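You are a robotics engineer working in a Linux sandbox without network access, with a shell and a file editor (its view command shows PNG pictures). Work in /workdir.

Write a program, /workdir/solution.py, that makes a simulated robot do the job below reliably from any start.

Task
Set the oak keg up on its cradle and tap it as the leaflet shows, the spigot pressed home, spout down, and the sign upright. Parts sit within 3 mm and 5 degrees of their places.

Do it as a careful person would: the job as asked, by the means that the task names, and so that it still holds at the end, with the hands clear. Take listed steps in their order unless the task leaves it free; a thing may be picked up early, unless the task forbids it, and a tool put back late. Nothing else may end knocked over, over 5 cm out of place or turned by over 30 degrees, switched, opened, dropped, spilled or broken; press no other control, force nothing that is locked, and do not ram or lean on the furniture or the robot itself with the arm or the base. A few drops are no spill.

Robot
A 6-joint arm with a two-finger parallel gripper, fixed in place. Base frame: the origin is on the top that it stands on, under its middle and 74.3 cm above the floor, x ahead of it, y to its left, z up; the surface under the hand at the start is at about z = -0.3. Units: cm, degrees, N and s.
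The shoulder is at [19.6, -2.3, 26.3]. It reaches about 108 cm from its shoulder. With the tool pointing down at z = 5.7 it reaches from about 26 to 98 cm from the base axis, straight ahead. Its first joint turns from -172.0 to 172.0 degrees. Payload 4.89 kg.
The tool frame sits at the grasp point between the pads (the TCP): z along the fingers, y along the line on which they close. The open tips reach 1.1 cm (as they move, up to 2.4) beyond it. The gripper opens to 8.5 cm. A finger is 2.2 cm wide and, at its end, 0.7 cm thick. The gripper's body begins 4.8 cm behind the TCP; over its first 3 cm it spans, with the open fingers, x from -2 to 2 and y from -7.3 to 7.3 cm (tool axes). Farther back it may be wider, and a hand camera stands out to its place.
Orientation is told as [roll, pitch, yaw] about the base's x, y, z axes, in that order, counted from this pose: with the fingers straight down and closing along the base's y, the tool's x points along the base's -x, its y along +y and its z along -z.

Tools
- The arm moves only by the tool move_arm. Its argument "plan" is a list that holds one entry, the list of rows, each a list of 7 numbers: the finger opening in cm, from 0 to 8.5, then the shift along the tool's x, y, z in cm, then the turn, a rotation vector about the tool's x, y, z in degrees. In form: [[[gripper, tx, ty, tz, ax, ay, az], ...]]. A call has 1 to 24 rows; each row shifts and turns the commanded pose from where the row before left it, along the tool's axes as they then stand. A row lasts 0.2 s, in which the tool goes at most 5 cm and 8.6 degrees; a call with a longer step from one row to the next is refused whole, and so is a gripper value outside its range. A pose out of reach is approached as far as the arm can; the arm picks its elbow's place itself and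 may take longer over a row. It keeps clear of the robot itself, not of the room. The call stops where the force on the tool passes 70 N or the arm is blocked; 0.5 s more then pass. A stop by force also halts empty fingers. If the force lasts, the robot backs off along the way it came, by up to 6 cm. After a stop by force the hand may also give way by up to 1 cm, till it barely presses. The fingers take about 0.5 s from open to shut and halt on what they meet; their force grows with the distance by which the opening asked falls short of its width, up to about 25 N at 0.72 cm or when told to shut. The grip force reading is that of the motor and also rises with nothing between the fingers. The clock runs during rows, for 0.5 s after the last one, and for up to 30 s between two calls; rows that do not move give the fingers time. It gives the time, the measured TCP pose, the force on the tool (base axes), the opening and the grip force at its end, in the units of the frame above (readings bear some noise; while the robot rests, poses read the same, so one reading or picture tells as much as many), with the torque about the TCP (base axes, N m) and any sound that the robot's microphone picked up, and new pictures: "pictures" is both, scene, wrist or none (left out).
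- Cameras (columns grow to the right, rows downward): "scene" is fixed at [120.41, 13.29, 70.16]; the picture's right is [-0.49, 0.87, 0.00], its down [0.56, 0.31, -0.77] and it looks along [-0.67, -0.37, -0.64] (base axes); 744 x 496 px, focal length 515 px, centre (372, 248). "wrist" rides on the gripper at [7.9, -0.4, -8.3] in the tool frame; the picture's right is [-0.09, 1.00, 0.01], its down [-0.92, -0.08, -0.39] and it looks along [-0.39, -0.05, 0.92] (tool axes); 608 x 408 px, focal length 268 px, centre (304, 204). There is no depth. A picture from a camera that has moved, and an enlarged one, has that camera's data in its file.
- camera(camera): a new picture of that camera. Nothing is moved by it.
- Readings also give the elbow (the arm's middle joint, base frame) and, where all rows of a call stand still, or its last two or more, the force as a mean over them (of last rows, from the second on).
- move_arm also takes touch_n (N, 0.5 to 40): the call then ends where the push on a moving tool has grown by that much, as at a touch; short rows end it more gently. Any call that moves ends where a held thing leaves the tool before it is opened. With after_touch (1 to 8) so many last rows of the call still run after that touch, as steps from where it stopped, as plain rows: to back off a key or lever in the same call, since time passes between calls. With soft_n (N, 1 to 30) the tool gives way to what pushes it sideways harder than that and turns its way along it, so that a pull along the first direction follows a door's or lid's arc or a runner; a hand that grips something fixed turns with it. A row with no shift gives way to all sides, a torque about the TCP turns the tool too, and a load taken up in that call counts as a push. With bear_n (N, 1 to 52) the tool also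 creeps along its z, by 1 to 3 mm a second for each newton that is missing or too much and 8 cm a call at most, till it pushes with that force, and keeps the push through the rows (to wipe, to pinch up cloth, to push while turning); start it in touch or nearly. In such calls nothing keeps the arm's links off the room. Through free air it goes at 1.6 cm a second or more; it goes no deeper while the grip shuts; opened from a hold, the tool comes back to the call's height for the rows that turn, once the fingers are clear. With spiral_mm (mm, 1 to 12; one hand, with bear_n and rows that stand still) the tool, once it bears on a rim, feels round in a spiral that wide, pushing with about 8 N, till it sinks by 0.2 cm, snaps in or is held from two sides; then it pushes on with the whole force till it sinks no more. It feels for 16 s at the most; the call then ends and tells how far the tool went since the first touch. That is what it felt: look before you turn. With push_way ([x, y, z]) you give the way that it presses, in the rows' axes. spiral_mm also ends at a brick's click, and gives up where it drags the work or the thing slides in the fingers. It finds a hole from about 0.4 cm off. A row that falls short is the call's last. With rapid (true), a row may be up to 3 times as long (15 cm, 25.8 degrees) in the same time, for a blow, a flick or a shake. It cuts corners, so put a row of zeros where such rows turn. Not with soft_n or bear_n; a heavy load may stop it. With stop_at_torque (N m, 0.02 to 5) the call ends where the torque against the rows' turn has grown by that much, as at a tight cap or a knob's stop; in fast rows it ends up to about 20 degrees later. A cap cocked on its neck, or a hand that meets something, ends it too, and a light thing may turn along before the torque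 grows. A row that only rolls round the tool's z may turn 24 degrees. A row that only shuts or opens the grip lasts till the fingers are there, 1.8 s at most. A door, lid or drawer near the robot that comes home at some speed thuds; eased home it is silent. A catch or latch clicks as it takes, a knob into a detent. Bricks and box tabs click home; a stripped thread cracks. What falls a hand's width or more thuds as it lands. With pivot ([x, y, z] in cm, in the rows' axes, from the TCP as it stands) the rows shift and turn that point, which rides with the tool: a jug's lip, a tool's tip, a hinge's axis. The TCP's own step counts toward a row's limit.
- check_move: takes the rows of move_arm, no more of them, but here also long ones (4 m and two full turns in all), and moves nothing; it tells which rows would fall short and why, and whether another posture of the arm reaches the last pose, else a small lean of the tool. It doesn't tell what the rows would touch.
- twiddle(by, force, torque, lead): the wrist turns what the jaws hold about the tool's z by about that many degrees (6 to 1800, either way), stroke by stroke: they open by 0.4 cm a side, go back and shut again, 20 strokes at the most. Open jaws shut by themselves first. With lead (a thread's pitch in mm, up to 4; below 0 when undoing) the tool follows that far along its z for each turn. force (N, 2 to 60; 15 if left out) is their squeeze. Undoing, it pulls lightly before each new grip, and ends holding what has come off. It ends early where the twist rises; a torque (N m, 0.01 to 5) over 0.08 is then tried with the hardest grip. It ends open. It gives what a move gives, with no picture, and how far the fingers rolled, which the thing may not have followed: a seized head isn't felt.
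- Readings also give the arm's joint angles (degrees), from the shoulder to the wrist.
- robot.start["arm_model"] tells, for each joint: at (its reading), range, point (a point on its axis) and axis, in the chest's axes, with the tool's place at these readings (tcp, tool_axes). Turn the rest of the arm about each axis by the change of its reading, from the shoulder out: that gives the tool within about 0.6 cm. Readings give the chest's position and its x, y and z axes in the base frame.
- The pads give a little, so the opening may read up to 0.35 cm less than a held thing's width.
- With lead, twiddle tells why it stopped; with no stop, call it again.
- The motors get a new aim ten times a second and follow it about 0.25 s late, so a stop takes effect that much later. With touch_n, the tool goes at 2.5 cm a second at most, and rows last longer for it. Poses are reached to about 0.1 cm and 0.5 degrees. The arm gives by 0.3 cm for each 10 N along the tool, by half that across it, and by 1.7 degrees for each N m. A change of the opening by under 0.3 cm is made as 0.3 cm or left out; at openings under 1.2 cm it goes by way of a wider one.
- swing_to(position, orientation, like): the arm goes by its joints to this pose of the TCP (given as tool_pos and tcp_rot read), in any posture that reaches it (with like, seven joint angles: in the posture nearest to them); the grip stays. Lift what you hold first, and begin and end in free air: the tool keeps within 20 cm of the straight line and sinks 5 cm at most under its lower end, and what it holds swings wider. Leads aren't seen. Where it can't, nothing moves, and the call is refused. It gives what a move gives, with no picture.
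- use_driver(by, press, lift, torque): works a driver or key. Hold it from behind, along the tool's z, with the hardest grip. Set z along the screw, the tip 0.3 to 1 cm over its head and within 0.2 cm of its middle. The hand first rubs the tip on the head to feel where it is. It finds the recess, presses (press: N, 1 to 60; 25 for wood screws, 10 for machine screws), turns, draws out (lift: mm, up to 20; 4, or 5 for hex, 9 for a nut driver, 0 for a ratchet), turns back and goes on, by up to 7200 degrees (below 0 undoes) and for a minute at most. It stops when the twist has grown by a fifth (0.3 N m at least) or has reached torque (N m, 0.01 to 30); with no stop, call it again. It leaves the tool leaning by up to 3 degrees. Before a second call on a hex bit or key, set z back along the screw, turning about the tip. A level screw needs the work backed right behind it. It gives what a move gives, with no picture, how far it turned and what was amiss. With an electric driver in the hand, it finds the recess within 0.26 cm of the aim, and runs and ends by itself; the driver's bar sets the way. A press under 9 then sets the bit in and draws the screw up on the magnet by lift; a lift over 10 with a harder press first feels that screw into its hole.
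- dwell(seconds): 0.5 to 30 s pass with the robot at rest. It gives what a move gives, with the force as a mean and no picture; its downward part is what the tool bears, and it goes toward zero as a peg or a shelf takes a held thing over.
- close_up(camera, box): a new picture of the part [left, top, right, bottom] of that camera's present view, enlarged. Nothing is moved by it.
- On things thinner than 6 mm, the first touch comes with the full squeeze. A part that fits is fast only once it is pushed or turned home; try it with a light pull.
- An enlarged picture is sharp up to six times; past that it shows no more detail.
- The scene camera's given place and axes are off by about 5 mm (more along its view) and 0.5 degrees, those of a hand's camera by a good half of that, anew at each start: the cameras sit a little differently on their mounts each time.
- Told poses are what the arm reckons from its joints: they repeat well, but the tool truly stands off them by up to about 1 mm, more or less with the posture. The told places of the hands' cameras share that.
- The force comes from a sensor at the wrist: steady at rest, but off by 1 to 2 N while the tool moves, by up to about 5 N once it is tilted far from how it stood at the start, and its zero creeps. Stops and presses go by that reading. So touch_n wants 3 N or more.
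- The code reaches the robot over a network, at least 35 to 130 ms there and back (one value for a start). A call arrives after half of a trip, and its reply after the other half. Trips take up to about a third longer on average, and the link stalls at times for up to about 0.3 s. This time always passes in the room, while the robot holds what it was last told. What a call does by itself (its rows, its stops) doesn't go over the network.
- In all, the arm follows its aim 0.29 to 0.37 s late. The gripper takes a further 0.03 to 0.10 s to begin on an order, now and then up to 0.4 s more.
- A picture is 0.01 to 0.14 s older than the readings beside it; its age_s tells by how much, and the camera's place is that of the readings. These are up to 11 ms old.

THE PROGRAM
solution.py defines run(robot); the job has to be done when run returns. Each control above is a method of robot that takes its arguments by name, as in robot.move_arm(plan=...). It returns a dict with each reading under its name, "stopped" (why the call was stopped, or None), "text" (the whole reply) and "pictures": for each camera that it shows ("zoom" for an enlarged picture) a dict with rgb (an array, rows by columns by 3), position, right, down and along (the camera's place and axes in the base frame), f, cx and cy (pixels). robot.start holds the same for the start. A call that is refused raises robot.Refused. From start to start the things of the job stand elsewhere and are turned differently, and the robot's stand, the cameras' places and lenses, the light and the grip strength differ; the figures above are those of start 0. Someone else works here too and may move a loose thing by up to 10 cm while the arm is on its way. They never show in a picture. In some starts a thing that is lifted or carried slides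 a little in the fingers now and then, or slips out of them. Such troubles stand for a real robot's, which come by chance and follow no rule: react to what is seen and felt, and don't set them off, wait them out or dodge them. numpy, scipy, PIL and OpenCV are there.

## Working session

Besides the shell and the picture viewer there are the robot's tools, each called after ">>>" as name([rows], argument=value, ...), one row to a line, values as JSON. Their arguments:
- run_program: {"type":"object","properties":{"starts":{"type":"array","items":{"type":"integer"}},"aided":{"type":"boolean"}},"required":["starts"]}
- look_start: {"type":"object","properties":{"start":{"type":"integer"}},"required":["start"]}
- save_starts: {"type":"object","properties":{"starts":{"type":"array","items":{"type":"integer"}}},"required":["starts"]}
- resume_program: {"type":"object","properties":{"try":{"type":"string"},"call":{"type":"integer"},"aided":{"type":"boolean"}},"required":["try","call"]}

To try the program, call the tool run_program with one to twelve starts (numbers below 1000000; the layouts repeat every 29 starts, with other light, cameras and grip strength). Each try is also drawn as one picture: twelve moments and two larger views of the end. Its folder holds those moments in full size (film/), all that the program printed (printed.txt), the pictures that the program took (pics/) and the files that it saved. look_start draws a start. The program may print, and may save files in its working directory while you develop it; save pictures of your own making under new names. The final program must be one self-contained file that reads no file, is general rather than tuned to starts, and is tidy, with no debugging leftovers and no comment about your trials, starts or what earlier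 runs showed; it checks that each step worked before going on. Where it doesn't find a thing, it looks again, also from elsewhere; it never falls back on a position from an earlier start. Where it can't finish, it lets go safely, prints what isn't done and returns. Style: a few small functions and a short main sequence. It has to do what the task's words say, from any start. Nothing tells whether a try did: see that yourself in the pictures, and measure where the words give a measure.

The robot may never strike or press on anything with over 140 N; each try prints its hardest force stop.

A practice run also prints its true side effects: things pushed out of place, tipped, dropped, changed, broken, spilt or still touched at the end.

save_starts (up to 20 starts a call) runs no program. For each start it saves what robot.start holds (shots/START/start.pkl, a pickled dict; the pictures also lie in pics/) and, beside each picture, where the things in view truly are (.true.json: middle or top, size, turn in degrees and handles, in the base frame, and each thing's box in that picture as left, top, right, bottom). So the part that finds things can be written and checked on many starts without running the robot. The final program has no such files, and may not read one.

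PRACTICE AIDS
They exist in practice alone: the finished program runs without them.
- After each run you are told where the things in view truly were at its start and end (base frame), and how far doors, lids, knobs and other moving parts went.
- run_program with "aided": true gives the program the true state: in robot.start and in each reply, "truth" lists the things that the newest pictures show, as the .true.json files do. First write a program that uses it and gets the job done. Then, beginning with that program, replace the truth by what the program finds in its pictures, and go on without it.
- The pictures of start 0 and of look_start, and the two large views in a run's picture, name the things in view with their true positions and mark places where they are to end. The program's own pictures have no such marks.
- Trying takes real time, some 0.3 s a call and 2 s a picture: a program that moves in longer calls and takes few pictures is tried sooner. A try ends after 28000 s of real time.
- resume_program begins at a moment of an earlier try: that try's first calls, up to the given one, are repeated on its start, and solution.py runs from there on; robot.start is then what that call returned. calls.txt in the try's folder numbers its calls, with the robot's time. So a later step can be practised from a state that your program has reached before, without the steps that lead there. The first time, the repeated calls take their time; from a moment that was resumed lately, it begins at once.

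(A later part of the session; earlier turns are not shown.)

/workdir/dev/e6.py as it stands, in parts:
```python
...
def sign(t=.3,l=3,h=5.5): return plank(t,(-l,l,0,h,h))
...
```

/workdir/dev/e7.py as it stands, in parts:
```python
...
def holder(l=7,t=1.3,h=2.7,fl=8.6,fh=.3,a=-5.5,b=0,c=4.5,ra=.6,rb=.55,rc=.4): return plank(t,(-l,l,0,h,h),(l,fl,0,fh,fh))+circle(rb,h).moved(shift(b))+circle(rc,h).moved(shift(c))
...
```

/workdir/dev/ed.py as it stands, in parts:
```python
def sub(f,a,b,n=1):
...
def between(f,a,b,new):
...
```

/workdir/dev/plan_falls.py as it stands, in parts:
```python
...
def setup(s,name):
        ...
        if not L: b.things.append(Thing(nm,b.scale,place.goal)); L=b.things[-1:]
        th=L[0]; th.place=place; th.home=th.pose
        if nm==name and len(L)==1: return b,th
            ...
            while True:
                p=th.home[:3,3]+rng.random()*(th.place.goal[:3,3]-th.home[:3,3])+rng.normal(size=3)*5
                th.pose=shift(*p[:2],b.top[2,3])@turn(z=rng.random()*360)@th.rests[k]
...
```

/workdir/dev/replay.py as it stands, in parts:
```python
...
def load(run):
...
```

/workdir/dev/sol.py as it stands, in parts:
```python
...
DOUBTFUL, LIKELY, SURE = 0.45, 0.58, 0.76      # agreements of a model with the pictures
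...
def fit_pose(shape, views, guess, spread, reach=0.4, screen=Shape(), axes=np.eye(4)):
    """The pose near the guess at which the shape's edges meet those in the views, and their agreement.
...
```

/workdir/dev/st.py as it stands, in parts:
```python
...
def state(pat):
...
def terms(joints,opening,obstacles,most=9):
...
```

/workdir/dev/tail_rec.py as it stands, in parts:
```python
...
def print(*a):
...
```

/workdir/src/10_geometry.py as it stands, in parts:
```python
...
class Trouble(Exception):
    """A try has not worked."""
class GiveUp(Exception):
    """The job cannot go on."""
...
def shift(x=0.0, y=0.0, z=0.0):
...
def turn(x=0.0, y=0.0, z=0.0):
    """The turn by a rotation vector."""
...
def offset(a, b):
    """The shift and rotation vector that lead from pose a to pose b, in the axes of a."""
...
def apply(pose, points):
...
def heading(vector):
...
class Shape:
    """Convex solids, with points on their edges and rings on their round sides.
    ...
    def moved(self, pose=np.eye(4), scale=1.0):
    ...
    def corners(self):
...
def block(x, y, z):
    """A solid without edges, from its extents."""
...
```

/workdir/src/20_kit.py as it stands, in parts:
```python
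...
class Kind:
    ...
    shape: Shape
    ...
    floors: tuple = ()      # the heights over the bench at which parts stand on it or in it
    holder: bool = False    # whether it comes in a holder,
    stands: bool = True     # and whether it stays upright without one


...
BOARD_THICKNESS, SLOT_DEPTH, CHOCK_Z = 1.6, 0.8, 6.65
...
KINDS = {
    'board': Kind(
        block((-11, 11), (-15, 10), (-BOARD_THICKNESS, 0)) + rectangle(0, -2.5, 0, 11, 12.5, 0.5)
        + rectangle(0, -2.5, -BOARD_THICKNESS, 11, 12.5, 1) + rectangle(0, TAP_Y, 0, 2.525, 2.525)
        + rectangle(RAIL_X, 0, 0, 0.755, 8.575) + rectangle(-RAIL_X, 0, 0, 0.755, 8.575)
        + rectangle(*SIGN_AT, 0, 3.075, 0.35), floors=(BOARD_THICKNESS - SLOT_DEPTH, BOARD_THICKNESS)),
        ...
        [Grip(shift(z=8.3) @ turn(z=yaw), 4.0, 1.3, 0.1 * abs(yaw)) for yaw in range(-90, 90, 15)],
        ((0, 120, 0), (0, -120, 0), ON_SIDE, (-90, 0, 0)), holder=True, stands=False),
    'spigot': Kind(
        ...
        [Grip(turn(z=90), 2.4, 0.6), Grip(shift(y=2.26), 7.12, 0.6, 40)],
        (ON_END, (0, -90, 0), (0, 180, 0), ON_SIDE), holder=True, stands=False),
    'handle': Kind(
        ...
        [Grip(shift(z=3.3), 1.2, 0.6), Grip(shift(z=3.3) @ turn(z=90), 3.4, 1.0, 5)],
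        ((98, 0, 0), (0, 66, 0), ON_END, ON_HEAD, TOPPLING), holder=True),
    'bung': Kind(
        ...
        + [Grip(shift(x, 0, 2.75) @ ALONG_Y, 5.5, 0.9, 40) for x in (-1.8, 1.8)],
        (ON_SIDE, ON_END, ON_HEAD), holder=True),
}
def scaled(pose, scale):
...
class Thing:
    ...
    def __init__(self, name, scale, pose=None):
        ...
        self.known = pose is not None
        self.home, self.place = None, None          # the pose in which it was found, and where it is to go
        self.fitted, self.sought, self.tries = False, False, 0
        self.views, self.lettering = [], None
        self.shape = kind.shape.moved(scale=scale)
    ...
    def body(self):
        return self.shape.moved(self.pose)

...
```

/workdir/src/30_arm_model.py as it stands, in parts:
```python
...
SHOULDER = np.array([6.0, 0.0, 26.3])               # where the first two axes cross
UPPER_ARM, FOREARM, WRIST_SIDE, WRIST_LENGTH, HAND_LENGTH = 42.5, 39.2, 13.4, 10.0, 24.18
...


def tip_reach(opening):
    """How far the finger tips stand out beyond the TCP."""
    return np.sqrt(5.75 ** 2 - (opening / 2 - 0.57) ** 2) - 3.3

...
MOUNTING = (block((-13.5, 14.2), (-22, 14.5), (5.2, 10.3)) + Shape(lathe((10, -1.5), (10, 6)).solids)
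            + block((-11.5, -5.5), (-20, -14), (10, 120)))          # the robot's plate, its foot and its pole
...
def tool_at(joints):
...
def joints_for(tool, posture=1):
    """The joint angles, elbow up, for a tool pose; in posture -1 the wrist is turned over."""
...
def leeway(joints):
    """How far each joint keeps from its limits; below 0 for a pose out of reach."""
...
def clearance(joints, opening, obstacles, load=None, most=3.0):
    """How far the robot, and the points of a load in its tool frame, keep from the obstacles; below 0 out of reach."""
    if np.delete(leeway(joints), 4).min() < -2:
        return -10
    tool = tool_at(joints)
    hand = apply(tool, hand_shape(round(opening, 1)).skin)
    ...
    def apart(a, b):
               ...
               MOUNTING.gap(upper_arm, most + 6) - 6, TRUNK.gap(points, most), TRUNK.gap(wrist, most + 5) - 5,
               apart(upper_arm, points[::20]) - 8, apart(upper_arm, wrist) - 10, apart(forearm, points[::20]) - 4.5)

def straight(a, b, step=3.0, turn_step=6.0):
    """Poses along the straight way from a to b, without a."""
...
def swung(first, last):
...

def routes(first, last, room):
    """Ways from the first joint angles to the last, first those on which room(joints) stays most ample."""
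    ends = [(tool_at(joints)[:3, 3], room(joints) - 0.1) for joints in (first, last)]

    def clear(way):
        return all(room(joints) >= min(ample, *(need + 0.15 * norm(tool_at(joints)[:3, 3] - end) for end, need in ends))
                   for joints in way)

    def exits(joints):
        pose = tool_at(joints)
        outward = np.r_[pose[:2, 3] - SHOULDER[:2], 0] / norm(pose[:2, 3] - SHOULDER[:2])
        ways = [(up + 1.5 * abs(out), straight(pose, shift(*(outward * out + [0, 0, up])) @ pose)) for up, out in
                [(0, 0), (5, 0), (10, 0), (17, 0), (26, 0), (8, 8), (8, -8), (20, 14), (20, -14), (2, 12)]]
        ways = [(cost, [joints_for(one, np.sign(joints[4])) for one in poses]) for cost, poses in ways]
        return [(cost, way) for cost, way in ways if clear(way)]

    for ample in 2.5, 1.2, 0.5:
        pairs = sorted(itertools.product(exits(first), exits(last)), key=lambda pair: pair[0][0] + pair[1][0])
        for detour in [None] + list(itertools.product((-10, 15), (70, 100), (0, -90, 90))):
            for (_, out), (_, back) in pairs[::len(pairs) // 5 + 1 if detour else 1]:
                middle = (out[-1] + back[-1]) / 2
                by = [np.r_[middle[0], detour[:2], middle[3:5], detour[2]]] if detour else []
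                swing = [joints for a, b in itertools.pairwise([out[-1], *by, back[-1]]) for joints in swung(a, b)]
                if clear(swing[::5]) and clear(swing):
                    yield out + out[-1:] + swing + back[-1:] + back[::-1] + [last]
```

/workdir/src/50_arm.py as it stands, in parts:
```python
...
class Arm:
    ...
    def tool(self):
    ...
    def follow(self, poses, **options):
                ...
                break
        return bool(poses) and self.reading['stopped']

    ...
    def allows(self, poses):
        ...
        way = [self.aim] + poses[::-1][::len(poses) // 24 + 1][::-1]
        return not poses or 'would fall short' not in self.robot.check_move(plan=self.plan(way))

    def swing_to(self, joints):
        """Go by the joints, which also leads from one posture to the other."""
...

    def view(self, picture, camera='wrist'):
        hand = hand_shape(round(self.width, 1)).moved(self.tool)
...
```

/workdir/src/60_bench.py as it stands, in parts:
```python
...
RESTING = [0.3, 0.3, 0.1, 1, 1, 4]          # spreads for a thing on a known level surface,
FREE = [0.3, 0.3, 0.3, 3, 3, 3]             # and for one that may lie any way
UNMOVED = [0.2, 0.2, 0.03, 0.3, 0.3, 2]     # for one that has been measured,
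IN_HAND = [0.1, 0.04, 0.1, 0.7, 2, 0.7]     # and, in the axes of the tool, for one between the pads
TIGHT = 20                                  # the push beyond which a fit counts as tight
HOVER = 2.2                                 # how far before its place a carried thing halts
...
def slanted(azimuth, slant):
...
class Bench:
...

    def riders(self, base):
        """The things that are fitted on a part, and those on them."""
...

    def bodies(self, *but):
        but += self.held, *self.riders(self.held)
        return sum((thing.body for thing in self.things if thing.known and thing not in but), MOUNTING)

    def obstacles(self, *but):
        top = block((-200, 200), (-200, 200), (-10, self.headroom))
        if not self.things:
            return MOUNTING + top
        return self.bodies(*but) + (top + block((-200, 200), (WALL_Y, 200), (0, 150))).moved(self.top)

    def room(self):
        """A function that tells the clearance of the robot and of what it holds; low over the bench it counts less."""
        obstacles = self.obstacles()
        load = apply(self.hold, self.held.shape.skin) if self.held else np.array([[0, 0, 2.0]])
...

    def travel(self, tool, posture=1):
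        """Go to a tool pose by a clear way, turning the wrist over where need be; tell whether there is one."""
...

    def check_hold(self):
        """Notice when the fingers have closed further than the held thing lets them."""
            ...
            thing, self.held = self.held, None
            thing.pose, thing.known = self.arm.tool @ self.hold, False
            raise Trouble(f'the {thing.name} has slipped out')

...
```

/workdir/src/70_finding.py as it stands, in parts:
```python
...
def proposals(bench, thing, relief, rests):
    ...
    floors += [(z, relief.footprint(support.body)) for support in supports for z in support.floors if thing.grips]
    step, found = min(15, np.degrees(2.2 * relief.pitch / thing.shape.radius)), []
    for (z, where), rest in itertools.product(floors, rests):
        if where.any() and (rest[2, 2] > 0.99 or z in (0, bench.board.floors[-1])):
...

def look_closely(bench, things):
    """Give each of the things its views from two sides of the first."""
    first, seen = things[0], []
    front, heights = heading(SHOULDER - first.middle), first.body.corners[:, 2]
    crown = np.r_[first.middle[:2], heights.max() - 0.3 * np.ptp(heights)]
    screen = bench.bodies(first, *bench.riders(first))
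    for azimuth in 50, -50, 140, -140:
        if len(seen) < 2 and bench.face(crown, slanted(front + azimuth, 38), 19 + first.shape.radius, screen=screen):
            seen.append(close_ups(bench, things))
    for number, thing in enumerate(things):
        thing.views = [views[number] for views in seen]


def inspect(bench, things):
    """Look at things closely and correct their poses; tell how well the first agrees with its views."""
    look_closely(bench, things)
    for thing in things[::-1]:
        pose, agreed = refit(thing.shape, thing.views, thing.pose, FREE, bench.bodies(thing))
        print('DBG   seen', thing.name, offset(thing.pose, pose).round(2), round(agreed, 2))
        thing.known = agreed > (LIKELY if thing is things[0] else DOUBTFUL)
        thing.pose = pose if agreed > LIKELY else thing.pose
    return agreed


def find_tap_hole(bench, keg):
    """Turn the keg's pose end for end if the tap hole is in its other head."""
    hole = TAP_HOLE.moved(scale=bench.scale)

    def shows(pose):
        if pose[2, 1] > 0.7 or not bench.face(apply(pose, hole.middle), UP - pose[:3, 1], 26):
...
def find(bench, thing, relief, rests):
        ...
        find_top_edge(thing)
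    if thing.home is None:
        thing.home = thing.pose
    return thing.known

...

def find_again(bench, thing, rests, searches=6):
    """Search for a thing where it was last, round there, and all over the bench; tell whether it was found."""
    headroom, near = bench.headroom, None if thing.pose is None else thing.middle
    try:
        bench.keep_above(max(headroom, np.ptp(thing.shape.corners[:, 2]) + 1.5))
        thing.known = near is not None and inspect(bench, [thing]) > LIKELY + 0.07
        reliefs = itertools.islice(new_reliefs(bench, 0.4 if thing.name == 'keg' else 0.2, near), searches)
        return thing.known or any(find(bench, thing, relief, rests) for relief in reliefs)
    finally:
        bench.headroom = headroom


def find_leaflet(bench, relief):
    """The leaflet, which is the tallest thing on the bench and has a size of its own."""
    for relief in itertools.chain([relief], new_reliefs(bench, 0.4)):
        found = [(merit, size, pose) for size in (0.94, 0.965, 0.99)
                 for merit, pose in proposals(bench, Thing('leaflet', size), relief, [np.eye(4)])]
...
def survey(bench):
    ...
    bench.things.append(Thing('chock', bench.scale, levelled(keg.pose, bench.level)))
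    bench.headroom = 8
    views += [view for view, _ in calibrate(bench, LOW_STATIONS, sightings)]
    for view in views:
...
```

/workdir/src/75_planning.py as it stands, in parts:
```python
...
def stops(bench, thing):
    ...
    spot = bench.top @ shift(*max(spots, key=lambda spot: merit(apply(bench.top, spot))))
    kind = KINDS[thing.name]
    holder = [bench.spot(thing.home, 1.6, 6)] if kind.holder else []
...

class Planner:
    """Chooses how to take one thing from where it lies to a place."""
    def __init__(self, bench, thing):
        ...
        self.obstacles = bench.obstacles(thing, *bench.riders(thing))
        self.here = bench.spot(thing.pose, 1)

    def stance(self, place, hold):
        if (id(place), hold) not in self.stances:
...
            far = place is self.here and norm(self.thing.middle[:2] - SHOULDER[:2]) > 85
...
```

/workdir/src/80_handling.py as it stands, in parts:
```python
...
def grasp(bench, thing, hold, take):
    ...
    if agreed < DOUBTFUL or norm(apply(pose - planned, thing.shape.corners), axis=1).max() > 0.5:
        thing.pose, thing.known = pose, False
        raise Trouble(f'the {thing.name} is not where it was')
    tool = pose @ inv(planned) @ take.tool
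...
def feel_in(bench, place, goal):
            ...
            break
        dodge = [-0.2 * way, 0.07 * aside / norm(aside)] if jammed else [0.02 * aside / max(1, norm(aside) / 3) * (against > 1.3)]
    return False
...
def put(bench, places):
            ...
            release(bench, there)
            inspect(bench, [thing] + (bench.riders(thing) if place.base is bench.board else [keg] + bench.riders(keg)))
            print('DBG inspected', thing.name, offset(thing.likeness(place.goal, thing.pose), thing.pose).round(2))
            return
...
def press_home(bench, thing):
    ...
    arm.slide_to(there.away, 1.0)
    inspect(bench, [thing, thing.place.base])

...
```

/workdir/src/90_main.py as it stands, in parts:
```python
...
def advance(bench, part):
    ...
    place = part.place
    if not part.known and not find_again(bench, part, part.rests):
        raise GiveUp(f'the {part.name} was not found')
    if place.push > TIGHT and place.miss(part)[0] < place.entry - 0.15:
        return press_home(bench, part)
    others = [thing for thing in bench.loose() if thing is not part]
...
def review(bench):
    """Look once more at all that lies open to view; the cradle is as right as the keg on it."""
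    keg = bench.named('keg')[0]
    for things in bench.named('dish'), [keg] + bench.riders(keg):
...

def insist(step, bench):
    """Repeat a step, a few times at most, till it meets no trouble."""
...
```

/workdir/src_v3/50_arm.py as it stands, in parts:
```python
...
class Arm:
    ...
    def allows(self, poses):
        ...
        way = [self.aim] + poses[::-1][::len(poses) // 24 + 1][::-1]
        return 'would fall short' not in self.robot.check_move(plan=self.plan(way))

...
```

```bash
cd /workdir && cat > tmp/e.py <<'E'
from ed import *
# holders
sub('20_kit.py','''    holder: bool = False    # whether it comes in a holder,
''','''    holder: tuple = ()      # the holder that it comes in and its seat there,
''')
sub('20_kit.py','(-90, 0, 0)), holder=True,',"(-90, 0, 0)), holder=('chock', shift(z=CHOCK_Z)),")
sub('20_kit.py','ON_SIDE), holder=True,',"ON_SIDE), holder=('rack', shift(-5.5, 0, 4)),")
sub('20_kit.py','TOPPLING), holder=True)','TOPPLING))',0)
sub('20_kit.py','ON_HEAD), holder=True)',"ON_HEAD), holder=('stand', shift(z=0.4)))")
sub('60_bench.py','''    def riders(''','''    def holder_seats(self, thing):
        """The thing's pose in its holder, if it has one."""
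        name, seat = KINDS[thing.name].holder or (None, None)
        return [holder.pose @ scaled(seat, self.scale) for holder in self.named(name) if holder.known]

    def riders(''')
sub('70_finding.py','''    step, found = min(15, np.degrees(2.2 * relief.pitch / thing.shape.radius)), []
''','''    step = min(15, np.degrees(2.2 * relief.pitch / thing.shape.radius))
    found = [(0.4, pose) for pose in bench.holder_seats(thing)]
''')
sub('70_finding.py','''    if thing.home is None:
        thing.home = thing.pose
''','''    if thing.known and any(norm(apply(seat - pose, thing.shape.middle)) < 0.6 for seat in bench.holder_seats(thing)):
        thing.home = thing.pose
''')
sub('70_finding.py','''    bench.headroom = 8
''','''    bench.headroom, keg.home = 8, keg.pose
''')
between('75_planning.py','    kind = KINDS[thing.name]','class Planner','''    holder = [] if thing.home is None else [bench.spot(thing.home, 1.6, 6)]
    return holder + [bench.spot(spot @ turn(z=yaw) @ rest) for rest in thing.rests[not KINDS[thing.name].stands:]
                     for yaw in range(0, (thing.repeat or 1) if abs(rest[2, 2]) > 0.99 else 360, 90)]


''')
sub('20_kit.py','# the pose in which it was found, and where it is to go','# its pose in its holder, and where it is to go')
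sub('20_kit.py','self.views, self.lettering = [], None','self.views, self.looks, self.lettering = [], 0, None')
# inspect
between('70_finding.py','def look_closely(','def find_tap_hole','''def look_closely(bench, things):
    """Give each of the things its views from two sides of the first, other ones each time."""
    first, seen = things[0], []
    front, heights = heading(SHOULDER - first.middle) + 35 * first.looks, first.body.corners[:, 2]
    crown = np.r_[first.middle[:2], heights.max() - 0.3 * np.ptp(heights)]
    screen = bench.bodies(first, *bench.riders(first))
    for azimuth in 50, -50, 140, -140:
        if len(seen) < 2 and bench.face(crown, slanted(front + azimuth, 38), 19 + first.shape.radius, screen=screen):
            seen.append(close_ups(bench, things))
    for number, thing in enumerate(things):
        thing.views = [views[number] for views in seen]


def inspect(bench, thing, others=(), needed=LIKELY):
    """Measure a thing's pose from close by, and check on that occasion that other things have stayed put."""
    look_closely(bench, [thing, *others])
    for other in others:
        pose, agreed = fit_pose(other.shape, other.views, other.pose, FITTED, 0.3, bench.bodies(other))
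        print('DBG   also', other.name, offset(other.pose, pose).round(2), round(agreed, 2))
        other.known = agreed > DOUBTFUL and norm(apply(pose - other.pose, other.shape.middle)) < 0.25
        other.pose = pose if other.known and agreed > SURE else other.pose
    pose, agreed = refit(thing.shape, thing.views, thing.pose, FREE, bench.bodies(thing))
    print('DBG   seen', thing.name, offset(thing.pose, pose).round(2), round(agreed, 2))
    thing.known = agreed > needed
    thing.pose, thing.looks = (pose, 0) if thing.known else (thing.pose, thing.looks + 1)
    return thing.known


''')
sub('60_bench.py','''UNMOVED = [0.2, 0.2, 0.03, 0.3, 0.3, 2]     # for one that has been measured,
''','''UNMOVED = [0.2, 0.2, 0.03, 0.3, 0.3, 2]     # for one that has been measured,
FITTED = [0.1, 0.1, 0.05, 1, 1, 1]          # for one that sits in its place,
''')
sub('60_bench.py','# and for one that may lie any way','# for one that may lie any way,')
between('70_finding.py','def find_again(','def find_leaflet','''def find_again(bench, thing, rests, searches=6):
    """Search for a thing where it was last, round there, and all over the bench; tell whether it was found."""
    headroom, near = bench.headroom, None if thing.pose is None else thing.middle

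    def still_there():
        return near is not None and inspect(bench, thing, needed=LIKELY + 0.07)

    try:
        bench.keep_above(max(headroom, np.ptp(thing.shape.corners[:, 2]) + 1.5))
        reliefs = itertools.islice(new_reliefs(bench, 0.4 if thing.name == 'keg' else 0.2, near), searches)
        return still_there() or any(find(bench, thing, relief, rests) or still_there() for relief in reliefs)
    finally:
        bench.headroom = headroom


''')
sub('80_handling.py','''            inspect(bench, [thing] + (bench.riders(thing) if place.base is bench.board else [keg] + bench.riders(keg)))
''','''            inspect(bench, thing, bench.riders(thing) if place.base is bench.board else dict.fromkeys([keg, place.base]))
''')
sub('80_handling.py','inspect(bench, [thing, thing.place.base])','inspect(bench, thing, [thing.place.base])')
sub('80_handling.py','''        thing.pose, thing.known = pose, False
''','''        thing.pose, thing.known = pose if agreed > SURE else planned, False
''')
sub('80_handling.py',''' if jammed else [0.02 * aside / max(1, norm(aside) / 3) * (against > 1.3)]''',''' if jammed else []''')
between('90_main.py',"    keg = bench.named('keg')[0]",'def insist','''    keg, dish, spigot, handle, bung, peg = (bench.named(name)[0] for name in 'keg dish spigot handle bung peg'.split())
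    inspect(bench, keg, [bung, peg])
    inspect(bench, handle, [spigot, dish])


''')
# ghosts
between('60_bench.py','    def bodies(','    def room(','''    def bodies(self, *but):
        """The things that stand about; one that is missed counts where it was till it has been sought."""
        but += self.held, *self.riders(self.held)
        there = [thing for thing in self.things if thing.pose is not None and not thing.sought and thing not in but]
        return sum((thing.body for thing in there), MOUNTING)

    def obstacles(self, *but):
        top = block((-200, 200), (-200, 200), (-10, self.headroom))
        if not self.things:
            return MOUNTING + top
        return self.bodies(*but) + (top + block((-200, 200), (WALL_Y, 200), (0, 150))).moved(self.top)

''')
sub('60_bench.py','''            thing.pose, thing.known = self.arm.tool @ self.hold, False
''','''            below = shift(*self.arm.tool[:2, 3], self.level) @ thing.rests[0] @ inv(thing.pose)
            for one in self.riders(thing) + [thing]:
                one.pose, one.known, one.fitted = below @ one.pose, False, False
''')
between('60_bench.py','    def travel(','    def check_hold','''    def travel(self, tool, posture=1, tries=3):
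        """Go to a tool pose by a clear way, halting where the wrist has to have turned over; tell whether it got there."""
        arm = self.arm
        turning = posture * arm.joints[4] < 0
        for way in itertools.islice(routes(arm.joints, joints_for(tool, posture), self.room()), 5):
            poses = [tool_at(joints) for joints in way if not turning or posture * joints[4] < 20]
            if arm.allows(poses):
                stopped = arm.follow(poses)
                self.check_hold()
                if stopped:
                    raise Trouble(f'the arm was stopped: {stopped}')
                return not turning or tries > 0 and self.travel(tool, posture, tries - 1)
        return False

    def keep_above(self, headroom):
        """Rise over things up to that height, wherever they may be, and stay there from now on."""
        rise = self.level + headroom + 6 - self.arm.aim[2, 3]
        if rise > 0 and not self.travel(shift(z=rise) @ self.arm.aim):
            self.face(55 * slanted(heading(self.arm.aim[:3, 3]), 90), distance=headroom + 18)
        self.headroom = headroom

''')
between('50_arm.py','    def swing_to','    def view','')
sub('50_arm.py',"return not poses or 'would fall short' not in","return 'would fall short' not in")
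sub('50_arm.py',"return bool(poses) and self","return self")
between('30_arm_model.py','def routes(',None,'''def routes(first, last, room):
    """Ways from the first joint angles to the last, first those on which room(joints) stays most ample."""
    ends = [(tool_at(joints)[:3, 3], max(room(joints), least) - 0.1) for joints, least in ((first, -1), (last, -0.1))]

    def clear(way):
        return all(room(joints) >= min(ample, *(need + 0.15 * norm(tool_at(joints)[:3, 3] - end) for end, need in ends))
                   for joints in way)

    def exits(joints):
        pose = tool_at(joints)
        outward = turn(z=heading(pose[:3, 3] - SHOULDER))
        ways = [(up + 1.5 * np.hypot(out, aside), straight(pose, shift(*apply(outward, [out, aside, up])) @ pose))
                for out, aside, up in EXITS]
        ways = [(cost, [joints_for(one, np.sign(joints[4])) for one in poses]) for cost, poses in ways]
        return [(cost, way) for cost, way in ways if clear(way)]

    for ample in 2.5, 1.2, 0.5:
        pairs = sorted(itertools.product(exits(first), exits(last)), key=lambda pair: pair[0][0] + pair[1][0])
        for detour in [None] + list(itertools.product((-10, 15), (70, 100), (0, -90, 90))):
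            for (_, out), (_, back) in pairs[::len(pairs) // 5 + 1 if detour else 1]:
                middle = (out[-1] + back[-1]) / 2
                by = [np.r_[middle[0], detour[:2], middle[3:5], detour[2]]] if detour else []
                swing = [joints for a, b in itertools.pairwise([out[-1], *by, back[-1]]) for joints in swung(a, b)]
                if clear(swing[::5]) and clear(swing):
                    yield out + out[-1:] + swing + back[-1:] + back[::-1] + [last]


''')
sub('30_arm_model.py','''

def tip_reach''','''EXITS = [(0, 0, 0), (0, 0, 5), (0, 0, 10), (0, 0, 17), (0, 0, 26), (8, 0, 8), (-8, 0, 8), (14, 0, 20), (-14, 0, 20),
         (12, 0, 2), (0, -10, 0), (0, 10, 0)]       # straight moves with which a swing may begin: outward, aside, up


def tip_reach''')
sub('30_arm_model.py','[-171, 171]])EXITS','[-171, 171]])\nEXITS')
sub('30_arm_model.py','''    if np.delete(leeway(joints), 4).min() < -2:
        return -10
''','')
sub('30_arm_model.py','''apart(forearm, points[::20]) - 4.5)''','''apart(forearm, points[::20]) - 4.5,
               2 + 0.6 * np.delete(leeway(joints), 4).min())''')
sub('75_planning.py','''            found = stance_at(self.bench, self.thing, place, hold.pose, hold.grip.width, self.obstacles)''','''            obstacles = self.obstacles + self.riders if place is self.here else self.obstacles
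            found = stance_at(self.bench, self.thing, place, hold.pose, hold.grip.width, obstacles)''')
sub('75_planning.py','''        self.here =''','''        self.riders = sum((rider.body for rider in bench.riders(thing)), Shape())
        self.here =''')
sub('90_main.py','''    if not part.known and not find_again(bench, part, part.rests):
        raise GiveUp(f'the {part.name} was not found')
''','''    if not part.known and not find_again(bench, part, part.rests):
        raise GiveUp(f'the {part.name} was not found')
    part.sought = False
''')
sub('dev/plan_falls.py','th.home=th.pose','th.home=th.pose if KINDS[nm].holder else None; th.was=th.pose')
sub('dev/plan_falls.py','th.home[','th.was[',0)
E
./P tmp/e.py; ./build.sh; cat > tmp/q.py <<'E'
from st import *
import time
b=state('021_start8/state_390*'); st,calls=load('021_start8'); b.arm.reading=calls[427][2]; b.arm.aim=b.arm.tool; b.arm.opening=4.37
sp=b.named('spigot')[0]; sp.pose=sp.place.goal
def travel(tool,posture=1):
    t=time.time(); w=next(routes(b.arm.joints,joints_for(tool,posture),b.room()),None); print(tool[:3,3],time.time()-t, w and len(w))
    if w:
        for j in w[::3]: print(j.round(),tool_at(j)[:3,3].round(),terms(j,4.4,b.obstacles()))
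    return bool(w)
b.travel=travel
print(terms(b.arm.joints,4.4,b.obstacles()))
b.face(sp.middle,slanted(heading(SHOULDER-sp.middle)+50,38),23,screen=b.bodies(sp))
E
./P tmp/q.py
```

```text
{'hand': 1.7}
[ 22.71 -15.42  17.55] 0.1290149688720703 59
[-75.   0. 140. -40. -90.  99.] [ 23. -11.  15.] {'uh': 2.34}
[-90.   4. 136. -40. -90.  84.] [ 20. -18.  15.] {}
[-90.   3. 136. -38. -86.  81.] [ 21. -19.  14.] {}
[-90.   1. 136. -30. -75.  71.] [ 25. -23.  15.] {}
[-91.  -1. 136. -23. -64.  61.] [ 29. -27.  17.] {}
[-91.  -3. 136. -16. -53.  50.] [ 33. -29.  20.] {}
[-92.  -5. 136.  -8. -43.  40.] [ 36. -30.  24.] {}
[-93.  -7. 135.  -1. -32.  30.] [ 39. -31.  28.] {}
[-93.  -9. 135.   6. -21.  20.] [ 40. -29.  32.] {}
[-94. -11. 135.  14. -10.  10.] [ 42. -27.  35.] {'lee': -5.12}
[-94. -13. 135.  21.   1.  -1.] [ 42. -24.  37.] {'lee': -13.98}
[-95. -15. 135.  29.  12. -11.] [ 41. -21.  38.] {'lee': -3.08}
[-95. -17. 135.  36.  23. -21.] [ 40. -18.  37.] {}
[-96. -19. 135.  43.  34. -31.] [ 38. -15.  36.] {}
[-96. -21. 135.  51.  45. -41.] [ 35. -13.  34.] {}
[-97. -24. 135.  58.  56. -52.] [ 32. -13.  31.] {}
[-98. -26. 134.  65.  66. -62.] [ 27. -14.  29.] {}
[-98. -27. 134.  72.  76. -71.] [ 23. -15.  28.] {}
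[-98. -28. 134.  73.  77. -72.] [ 23. -15.  28.] {}
[-98. -21. 143.  88.  77. -72.] [ 23. -15.  20.] {}Traceback (most recent call last):
  File "/workdir/tmp/e.py", line 180, in <module>
    sub('30_arm_model.py','[-171, 171]])EXITS','[-171, 171]])\nEXITS')
    ~~~^^^^^^^^^^^^^^^^^^^^^^^^^^^^^^^^^^^^^^^^^^^^^^^^^^^^^^^^^^^^^^^
  File "/workdir/dev/ed.py", line 3, in sub
    s=open(f).read(); assert a in s,(f,a); open(f,'w').write(s.replace(a,b) if n==0 else s.replace(a,b,n))
                             ^^^^^^
AssertionError: ('/workdir/src/30_arm_model.py', '[-171, 171]])EXITS')
```

```bash
cd /workdir && sed -n 1,12p src/30_arm_model.py; (echo "from ed import *"; sed -n '181,$p' tmp/e.py) > tmp/e2.py; ./P tmp/e2.py; ./build.sh; python3 -m pyflakes dev/sol.py 2>&1 | head; ./P dev/plan_all.py 4 6 8 10 12; grep -n "def find_again" -A16 src/70_finding.py; grep -n "def recover" -A8 src/90_main.py
```

```text
# ---------------------------------------------------------------- the robot's build

DOWN = turn(y=180)                                  # the tool at roll, pitch and yaw 0
SHOULDER = np.array([6.0, 0.0, 26.3])               # where the first two axes cross
UPPER_ARM, FOREARM, WRIST_SIDE, WRIST_LENGTH, HAND_LENGTH = 42.5, 39.2, 13.4, 10.0, 24.18
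JOINT_LIMITS = np.array([[-165, 165], [-90, 108], [7, 160], [-44, 268], [15, 165], [-171, 171]])
EXITS = [(0, 0, 0), (0, 0, 5), (0, 0, 10), (0, 0, 17), (0, 0, 26), (8, 0, 8), (-8, 0, 8), (14, 0, 20), (-14, 0, 20),
         (12, 0, 2), (0, -10, 0), (0, 10, 0)]       # straight moves with which a swing may begin: outward, aside, up


def tip_reach(opening):
    """How far the finger tips stand out beyond the TCP."""
python3.13: No module named pyflakes
4 rail:0/9/0 rail:0/0/0 saddle:0/4/0 saddle:4/15/0 dish:0/0/9 keg:0/0/0 spigot:0/3/6 handle:NONE bung:30/3/11 peg:0/1/8 sign:0/3/8
6 rail:4/2/7 rail:12/0/25 saddle:0/0/3 saddle:10/3/8 dish:4/0/44 keg:0/13/0 spigot:0/3/67F handle:9/0/43 bung:0/0/8 peg:0/0/8 sign:114/17/72FL10
8 rail:4/0/11 rail:4/4/3 saddle:0/0/9 saddle:4/0/27 dish:30/1/34 keg:0/8/1 spigot:0/2/66F handle:50/0/41L20 peg:0/2/8 sign:10/0/18
10 rail:4/0/0 rail:0/0/0 saddle:0/0/0 saddle:42/97/12TL20 dish:4/0/12 keg:0/0/0 spigot:0/3/6 handle:5/18/10 bung:4/8/12 peg:4/2/12 sign:4/14/5
12 rail:10/13/0 rail:0/5/0 saddle:4/25/0 saddle:0/0/0 dish:0/3/9 keg:0/0/0 spigot:0/2/6 handle:15/4/4 bung:0/0/8 peg:0/1/8 sign:4/0/4
244:def find_again(bench, thing, rests, searches=6):
245-    """Search for a thing where it was last, round there, and all over the bench; tell whether it was found."""
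246-    headroom, near = bench.headroom, None if thing.pose is None else thing.middle
247-
248-    def still_there():
249-        return near is not None and inspect(bench, thing, needed=LIKELY + 0.07)
250-
251-    try:
252-        bench.keep_above(max(headroom, np.ptp(thing.shape.corners[:, 2]) + 1.5))
253-        reliefs = itertools.islice(new_reliefs(bench, 0.4 if thing.name == 'keg' else 0.2, near), searches)
254-        return still_there() or any(find(bench, thing, relief, rests) or still_there() for relief in reliefs)
255-    finally:
256-        bench.headroom = headroom
257-
258-
259-def find_leaflet(bench, relief):
260-    """The leaflet, which is the tallest thing on the bench and has a size of its own."""
33:def recover(bench):
34-    """Put down what is still in the hand, and find what is lost."""
35-    if bench.held:
36-        put(bench, stops(bench, bench.held))
37-    for thing in bench.things:
38-        thing.sought = not thing.known and (thing.sought or not find_again(bench, thing, thing.rests, searches=2))
39-
40-
41-def advance(bench, part):
```

>>> run_program(starts=[8,6,4,3,5,9], aided=true)

```text
start 8: the program ran to its end; ended at 981 s after 611 calls; force stops 0; side effects: none; picture: runs/022_start8/film.png
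truly, at the start (base frame, cm): cradle rail middle [65.5, -40.8, 1.8], turned -115.0 degrees; cradle saddle middle [39.8, -29.4, 2.5], turned -71.0 degrees; cradle rail middle [19.5, -32.5, 1.8], turned 18.0 degrees; cradle saddle middle [29.4, -48.5, 2.5], turned 135.0 degrees; small oak keg middle [31.4, 16.8, 7.7], turned -84.0 degrees; spigot handle middle [53.9, -33.2, 1.8], turned -35.0 degrees; vent peg middle [46.8, -51.8, 1.5], turned -96.0 degrees; copper drip dish middle [45.1, 7.0, 1.0], turned 93.0 degrees; chalk sign middle [48.1, -45.3, 2.9], turned -84.0 degrees; wooden spigot middle [50.1, -23.1, 2.9], turned -84.0 degrees; keg leaflet middle [63.3, -4.5, 12.7], turned -78.0 degrees
truly, at the end (base frame, cm): cradle rail middle [34.8, -3.6, 2.6], turned -174.0 degrees; cradle saddle middle [30.8, -8.5, 4.5], turned -84.0 degrees; cradle rail middle [35.7, -12.4, 2.6], turned 6.0 degrees; cradle saddle middle [39.7, -7.6, 4.5], turned 96.0 degrees; small oak keg middle [35.2, -8.0, 11.6], turned -84.0 degrees; spigot handle middle [24.2, -9.2, 9.5], turned -84.0 degrees; wooden bung middle [35.2, -8.0, 19.1], turned -99.0 degrees; vent peg middle [35.3, -8.0, 20.5], turned -48.0 degrees; copper drip dish middle [24.1, -9.1, 1.8], turned 21.0 degrees; chalk sign middle [23.2, -15.9, 3.3], turned -84.0 degrees; wooden spigot middle [26.4, -8.9, 7.2], turned -84.0 degrees; keg leaflet middle [63.3, -4.5, 12.7], turned -78.0 degrees
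The keg is set up and tapped.
real 873 s, robot 735 s, cpu 103

start 6: the program ran to its end; ended at 1425 s after 926 calls; force stops 0; side effects: none; picture: runs/022_start6/film.png
truly, at the start (base frame, cm): cradle rail middle [28.8, -29.6, 1.5], turned 176.0 degrees; cradle saddle middle [31.0, -35.0, 2.2], turned 5.0 degrees; cradle rail middle [25.7, -42.9, 1.5], turned 21.0 degrees; cradle saddle middle [31.2, -60.7, 2.2], turned -72.0 degrees; small oak keg middle [33.3, 9.9, 7.2], turned -89.0 degrees; spigot handle middle [44.3, -53.5, 2.0], turned -83.0 degrees; wooden bung middle [41.9, 30.7, 0.8], turned -157.0 degrees; vent peg middle [49.8, -44.6, 1.2], turned 150.0 degrees; copper drip dish middle [25.0, 29.1, 0.7], turned -110.0 degrees; chalk sign middle [37.7, -21.1, 3.7], turned -175.0 degrees; wooden spigot middle [48.2, -31.7, 2.6], turned -89.0 degrees; keg leaflet middle [63.6, -11.8, 12.0], turned -95.0 degrees
truly, at the end (base frame, cm): cradle rail middle [34.7, -10.8, 2.2], turned -179.0 degrees; cradle saddle middle [30.4, -15.2, 4.1], turned 91.0 degrees; cradle saddle middle [39.0, -15.1, 4.1], turned 91.0 degrees; small oak keg middle [34.7, -15.1, 11.0], turned -89.0 degrees; spigot handle middle [44.3, -53.4, 2.0], turned -82.0 degrees; wooden bung middle [41.9, 30.7, 0.8], turned -157.0 degrees; vent peg middle [49.8, -44.6, 1.2], turned 150.0 degrees; chalk sign middle [17.4, -63.3, 2.2], turned 91.0 degrees; keg leaflet middle [63.6, -11.8, 12.0], turned -95.0 degrees
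the handle is not where it was
the handle is not where it was
the handle has slipped out
the handle has slipped out
the handle has slipped out
real 1046 s, robot 812 s, cpu 191

start 4: the program ran to its end; ended at 1395 s after 935 calls; force stops 1, the hardest at 70 N; side effects: none; picture: runs/022_start4/film.png
truly, at the start (base frame, cm): cradle rail middle [40.2, 2.6, 1.3], turned 84.0 degrees; cradle saddle middle [27.4, -29.1, 2.0], turned -179.0 degrees; cradle rail middle [32.7, -45.9, 1.3], turned -3.0 degrees; cradle saddle middle [31.6, -13.5, 2.0], turned -175.0 degrees; small oak keg middle [78.0, -16.6, 7.0], turned -173.0 degrees; spigot handle middle [48.5, -17.0, 2.1], turned 70.0 degrees; wooden bung middle [103.6, -20.1, 0.7], turned 76.0 degrees; vent peg middle [39.8, -21.7, 1.0], turned -76.0 degrees; copper drip dish middle [90.7, -27.7, 0.6], turned -51.0 degrees; chalk sign middle [16.2, -34.5, 2.4], turned -173.0 degrees; wooden spigot middle [38.2, -35.9, 2.4], turned -173.0 degrees; keg leaflet middle [65.2, -47.2, 11.7], turned -169.0 degrees
truly, at the end (base frame, cm): cradle rail middle [49.1, -21.3, 2.1], turned -83.0 degrees; cradle saddle middle [53.8, -25.0, 3.9], turned -173.0 degrees; cradle rail middle [57.5, -20.2, 2.1], turned -83.0 degrees; cradle saddle middle [52.8, -16.6, 3.9], turned -173.0 degrees; small oak keg middle [78.0, -16.6, 7.0], turned -173.0 degrees; spigot handle middle [49.4, -11.1, 1.7], turned -72.0 degrees; wooden bung middle [103.6, -20.1, 0.7], turned 76.0 degrees; vent peg middle [39.8, -21.7, 1.0], turned -76.0 degrees; copper drip dish middle [95.0, -33.1, 0.6], turned -51.0 degrees; chalk sign middle [16.2, -34.5, 2.4], turned -173.0 degrees; wooden spigot middle [38.2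, -35.9, 2.4], turned -173.0 degrees; keg leaflet middle [65.2, -47.2, 11.7], turned -169.0 degrees
the handle has slipped out
the rail did not go in
the rail did not go in
the rail did not go in
the rail did not go in
the rail did not go in
the rail did not go in
the rail has slipped out
the dish is not where it was
real 1097 s, robot 914 s, cpu 141

start 3: the program ran to its end; ended at 1388 s after 945 calls; force stops 0; side effects: none; picture: runs/022_start3/film.png
truly, at the start (base frame, cm): cradle rail middle [7.5, 54.0, 1.6], turned -96.0 degrees; cradle saddle middle [13.2, 20.4, 2.3], turned 71.0 degrees; cradle rail middle [50.9, 12.6, 1.6], turned 124.0 degrees; cradle saddle middle [23.5, -3.0, 2.3], turned 136.0 degrees; small oak keg middle [21.7, 71.4, 7.3], turned -83.0 degrees; spigot handle middle [26.3, 11.6, 1.6], turned 61.0 degrees; wooden bung middle [37.3, 96.2, 0.9], turned -30.0 degrees; vent peg middle [31.5, 34.3, 1.3], turned 126.0 degrees; copper drip dish middle [5.0, 66.3, 0.8], turned 128.0 degrees; chalk sign middle [39.0, 9.5, 2.7], turned -83.0 degrees; wooden spigot middle [40.6, 31.4, 2.7], turned -83.0 degrees; keg leaflet middle [55.8, 43.6, 12.6], turned -74.0 degrees
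truly, at the end (base frame, cm): cradle saddle middle [21.4, 46.2, 4.1], turned -83.0 degrees; cradle rail middle [25.1, 50.8, 2.3], turned -174.0 degrees; cradle saddle middle [29.8, 47.2, 4.1], turned 96.0 degrees; small oak keg middle [25.6, 46.7, 10.9], turned -83.0 degrees; spigot handle middle [10.6, 43.1, 1.1], turned -96.0 degrees; wooden bung middle [37.3, 96.2, 0.9], turned -30.0 degrees; vent peg middle [4.9, 68.6, 1.3], turned -19.0 degrees; wooden spigot middle [17.2, 45.7, 6.7], turned -83.0 degrees
the dish is not where it was
the handle is not where it was
real 1068 s, robot 844 s, cpu 189

start 5: the program ran to its end; ended at 992 s after 665 calls; force stops 0; side effects: kg keg on the floor; picture: runs/022_start5/film.png
truly, at the start (base frame, cm): cradle rail middle [63.0, -9.6, 1.1], turned -125.0 degrees; cradle saddle middle [54.9, -58.7, 1.9], turned 86.0 degrees; cradle rail middle [52.8, -27.7, 1.1], turned 134.0 degrees; cradle saddle middle [30.0, -26.8, 1.9], turned -4.0 degrees; small oak keg middle [105.2, -25.5, 7.0], turned -178.0 degrees; spigot handle middle [44.8, -41.6, 1.2], turned 90.0 degrees; wooden bung middle [88.1, -4.3, 0.5], turned -31.0 degrees; vent peg middle [67.7, -36.9, 0.9], turned 44.0 degrees; copper drip dish middle [100.1, -37.7, 0.4], turned 26.0 degrees; chalk sign middle [42.1, -37.9, 2.3], turned -178.0 degrees; wooden spigot middle [64.0, -41.3, 2.2], turned -178.0 degrees
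truly, at the end (base frame, cm): cradle rail middle [84.6, -27.3, 1.9], turned -88.0 degrees; cradle saddle middle [80.1, -23.1, 3.8], turned -178.0 degrees; cradle rail middle [75.9, -27.6, 1.9], turned 92.0 degrees; cradle saddle middle [80.4, -31.8, 3.8], turned -178.0 degrees; spigot handle middle [44.8, -41.6, 1.2], turned 90.0 degrees; vent peg middle [67.7, -36.9, 0.9], turned 44.0 degrees; copper drip dish middle [79.9, -16.7, 1.1], turned -40.0 degrees; chalk sign middle [42.1, -37.9, 2.3], turned -178.0 degrees; wooden spigot middle [64.0, -41.3, 2.2], turned -178.0 degrees
the keg has slipped out
the keg does not sit in the hand as it should
the keg has slipped out
the keg was not found
Not fitted: keg, spigot, handle, bung, peg, sign
real 813 s, robot 563 s, cpu 206

start 9: the program ran to its end; ended at 1022 s after 690 calls; force stops 0; side effects: none; picture: runs/022_start9/film.png
truly, at the start (base frame, cm): cradle rail middle [76.8, -25.1, 1.2], turned -114.0 degrees; cradle saddle middle [49.2, -25.7, 1.9], turned -6.0 degrees; cradle rail middle [85.2, -43.9, 1.2], turned -36.0 degrees; cradle saddle middle [100.1, -19.1, 1.9], turned 147.0 degrees; small oak keg middle [38.9, 7.6, 6.8], turned -43.0 degrees; spigot handle middle [58.9, 6.8, 1.2], turned -30.0 degrees; wooden bung middle [29.3, 24.4, 0.5], turned -24.0 degrees; vent peg middle [65.0, -37.5, 0.9], turned -42.0 degrees; copper drip dish middle [40.9, -6.1, 0.4], turned -47.0 degrees; chalk sign middle [92.4, -28.2, 2.3], turned -43.0 degrees; wooden spigot middle [79.3, -10.4, 2.3], turned -43.0 degrees; keg leaflet middle [76.9, 12.8, 12.1], turned -43.0 degrees
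truly, at the end (base frame, cm): cradle rail middle [61.0, -11.5, 1.9], turned -133.0 degrees; cradle saddle middle [55.0, -11.7, 3.7], turned -43.0 degrees; cradle rail middle [54.8, -5.8, 1.9], turned 47.0 degrees; cradle saddle middle [60.8, -5.5, 3.7], turned 137.0 degrees; small oak keg middle [57.9, -8.6, 10.5], turned -43.0 degrees; spigot handle middle [50.8, -16.2, 8.5], turned -43.0 degrees; wooden bung middle [58.0, -8.7, 17.5], turned 141.0 degrees; vent peg middle [58.0, -8.8, 18.8], turned -99.0 degrees; copper drip dish middle [50.8, -16.4, 1.2], turned -119.0 degrees; chalk sign middle [54.4, -21.7, 2.6], turned -43.0 degrees; wooden spigot middle [52.2, -14.8, 6.3], turned -43.0 degrees; keg leaflet middle [76.9, 12.8, 12.1], turned -43.0 degrees
the bung has slipped out
The keg is set up and tapped.
real 877 s, robot 740 s, cpu 104
```

```bash
cd /workdir; ./S 022
```

```text
## 022_start3
keg.85 rac.9 sta.81 rai.88 rai.91 sad.91 sad.25 sad.22 sad.9 spi.96 spi.96 dis.94 bun.92 peg.91 sig.91 han.92 dis.92 dis.85 spi.0 spi.25 spi.22 han.37 han.33 han.38 han.26 han.2 han.0 han.05 han.06 han.35 han.37 han.38 han.33 han.3 han.27 han.42 han.7 han.37 | hold min 0.7
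164:rail 192:rail 220:saddle spiral 252:saddle spiral 282:dish 
  287 the dish is not where it was 318:dish 346:keg 376:spigot <snap> pull -0.56 pull -0.19 422:handle J <thud> 682:keg[1.36 1.91 4.31] 711:spigot 
  723 the handle is not where it was 860:handle 
  945 real 1068 s, robot 844 s, cpu 189
## 022_start4
keg.83 rac.9 sta.79 rai.87 rai.9 sad.9 sad.94 spi.95 dis.94 bun.94 peg.95 sig.92 sig.07 sig.04 han.48 han.42 han.66 han.87 han.32 han.35 han.41 han.21 han.56 han.57 han.33 han.18 rai.85 dis.89 dis.93 | hold min 0.68
175:rail 
  182 STOP stopped in row 5: the held thing left the tool; the commanded pos 
  182 the handle has slipped out 324:rail spiral 357:rail spiral spiral spiral 
  396 the rail did not go in 415:rail spiral spiral spiral 
  457 the rail did not go in 476:rail spiral spiral spiral 
  517 the rail did not go in 535:rail spiral spiral spiral 
  577 the rail did not go in 595:rail spiral spiral spiral 
  637 the rail did not go in 655:rail spiral spiral spiral 
  697 the rail did not go in 715:rail spiral 
  746 STOP stopped in row 2: the force on the tool passed its limit at 70 N  spiral 
  756 STOP stopped in row 2: the held thing left the tool; the commanded pos spiral 
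  756 the rail has slipped out 790:rail[0.95 2.03 10.45] spiral spiral spiral 841:saddle 870:saddle 899:dish 
  904 the dish is not where it was 
  935 real 1097 s, robot 914 s, cpu 141
## 022_start5
keg.85 rac.84 sta.88 rai.89 rai.92 sad.94 sad.88 spi.94 dis.93 bun.93 peg.92 sig.9 han.93 keg.9 keg.9 | hold min 0.21
157:rail 186:rail 214:saddle 244:saddle 272:dish 303:keg 
  316 STOP stopped in row 17: the held thing left the tool; the commanded po <thud> 
  316 the keg has slipped out 350:keg 
  361 the keg does not sit in the hand as it should 
  363 STOP stopped in row 24: the held thing left the tool; the commanded po <thud> 
  363 the keg has slipped out <thud> 444:keg 
  663 the keg was not found final saddle [0.16 0.17 0.19] True final spigot [26.78 33.7 178.04] True final bung [21.73 21.74 0.68] True final peg [38.49 38.5 0.92] True final sign [38.46 38.47 0.19] True final handle [19.55 21.46 87.99] True 
  665 Not fitted: keg, spigot, handle, bung, peg, sign 
  665 real 813 s, robot 563 s, cpu 206
## 022_start6
keg.85 rac.9 sta.86 rai.87 rai.88 sad.92 sad.89 spi.94 dis.9 bun.91 peg.92 sig.91 sig.91 han.42 han.64 han.47 han.32 han.16 han.33 han.2 han.4 han.33 han.38 han.37 han.25 han.48 han.36 han.87 han.26 han.23 han.26 han.1 han.39 han.21 han.28 han.09 han.07 han.26 han.92 han.27 han.25 han.29 han.51 han.43 han.38 han.3 han.28 | hold min 0.65
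181:rail 207:rail 235:rail spiral 265:saddle 294:saddle 323:dish 354:keg 382:spigot <snap> pull -0.14 436:handle 
  440 the handle is not where it was 448:handle 
  452 the handle is not where it was 460:handle 
  467 STOP stopped in row 5: the held thing left the tool; the commanded pos 
  467 the handle has slipped out 600:handle 
  636 STOP stopped in row 5: the held thing left the tool; the commanded pos 
  636 the handle has slipped out 759:handle 
  794 STOP stopped in row 5: the held thing left the tool; the commanded pos 
  794 the handle has slipped out 
  926 real 1046 s, robot 812 s, cpu 191
## 022_start8
keg.79 rac.86 sta.87 rai.86 rai.88 sad.9 sad.91 spi.93 dis.89 bun.92 peg.92 sig.89 han.92 | hold min 0.68
158:rail 188:rail 216:saddle 244:saddle spiral 276:saddle[0.25 0.29 0.34] 306:dish 334:keg 362:spigot <snap> pull -0.27 412:handle 456:bung 504:peg 555:sign final keg [0.16 0.17 0.19] True final saddle [0.19 0.22 0.35] True final sign [0.19 0.2 0.61] True 
  611 The keg is set up and tapped. 
  611 real 873 s, robot 735 s, cpu 103
## 022_start9
keg.88 rac.89 sta.85 rai.94 rai.91 sad.93 sad.9 spi.96 spi.96 dis.95 bun.94 peg.93 sig.92 han.94 bun.33 bun.28 bun.94 bun.63 | hold min 0.67
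160:rail spiral 192:rail 222:saddle 252:saddle 283:dish 312:keg 340:spigot <snap> pull -0.42 pull -0.06 386:handle J 430:bung 
  441 STOP stopped in row 24: the held thing left the tool; the commanded po <thud> 
  441 the bung has slipped out 535:bung 583:peg J J 634:sign final handle [0.19 0.22 1.3] True 
  690 The keg is set up and tapped. 
  690 real 877 s, robot 740 s, cpu 104
```

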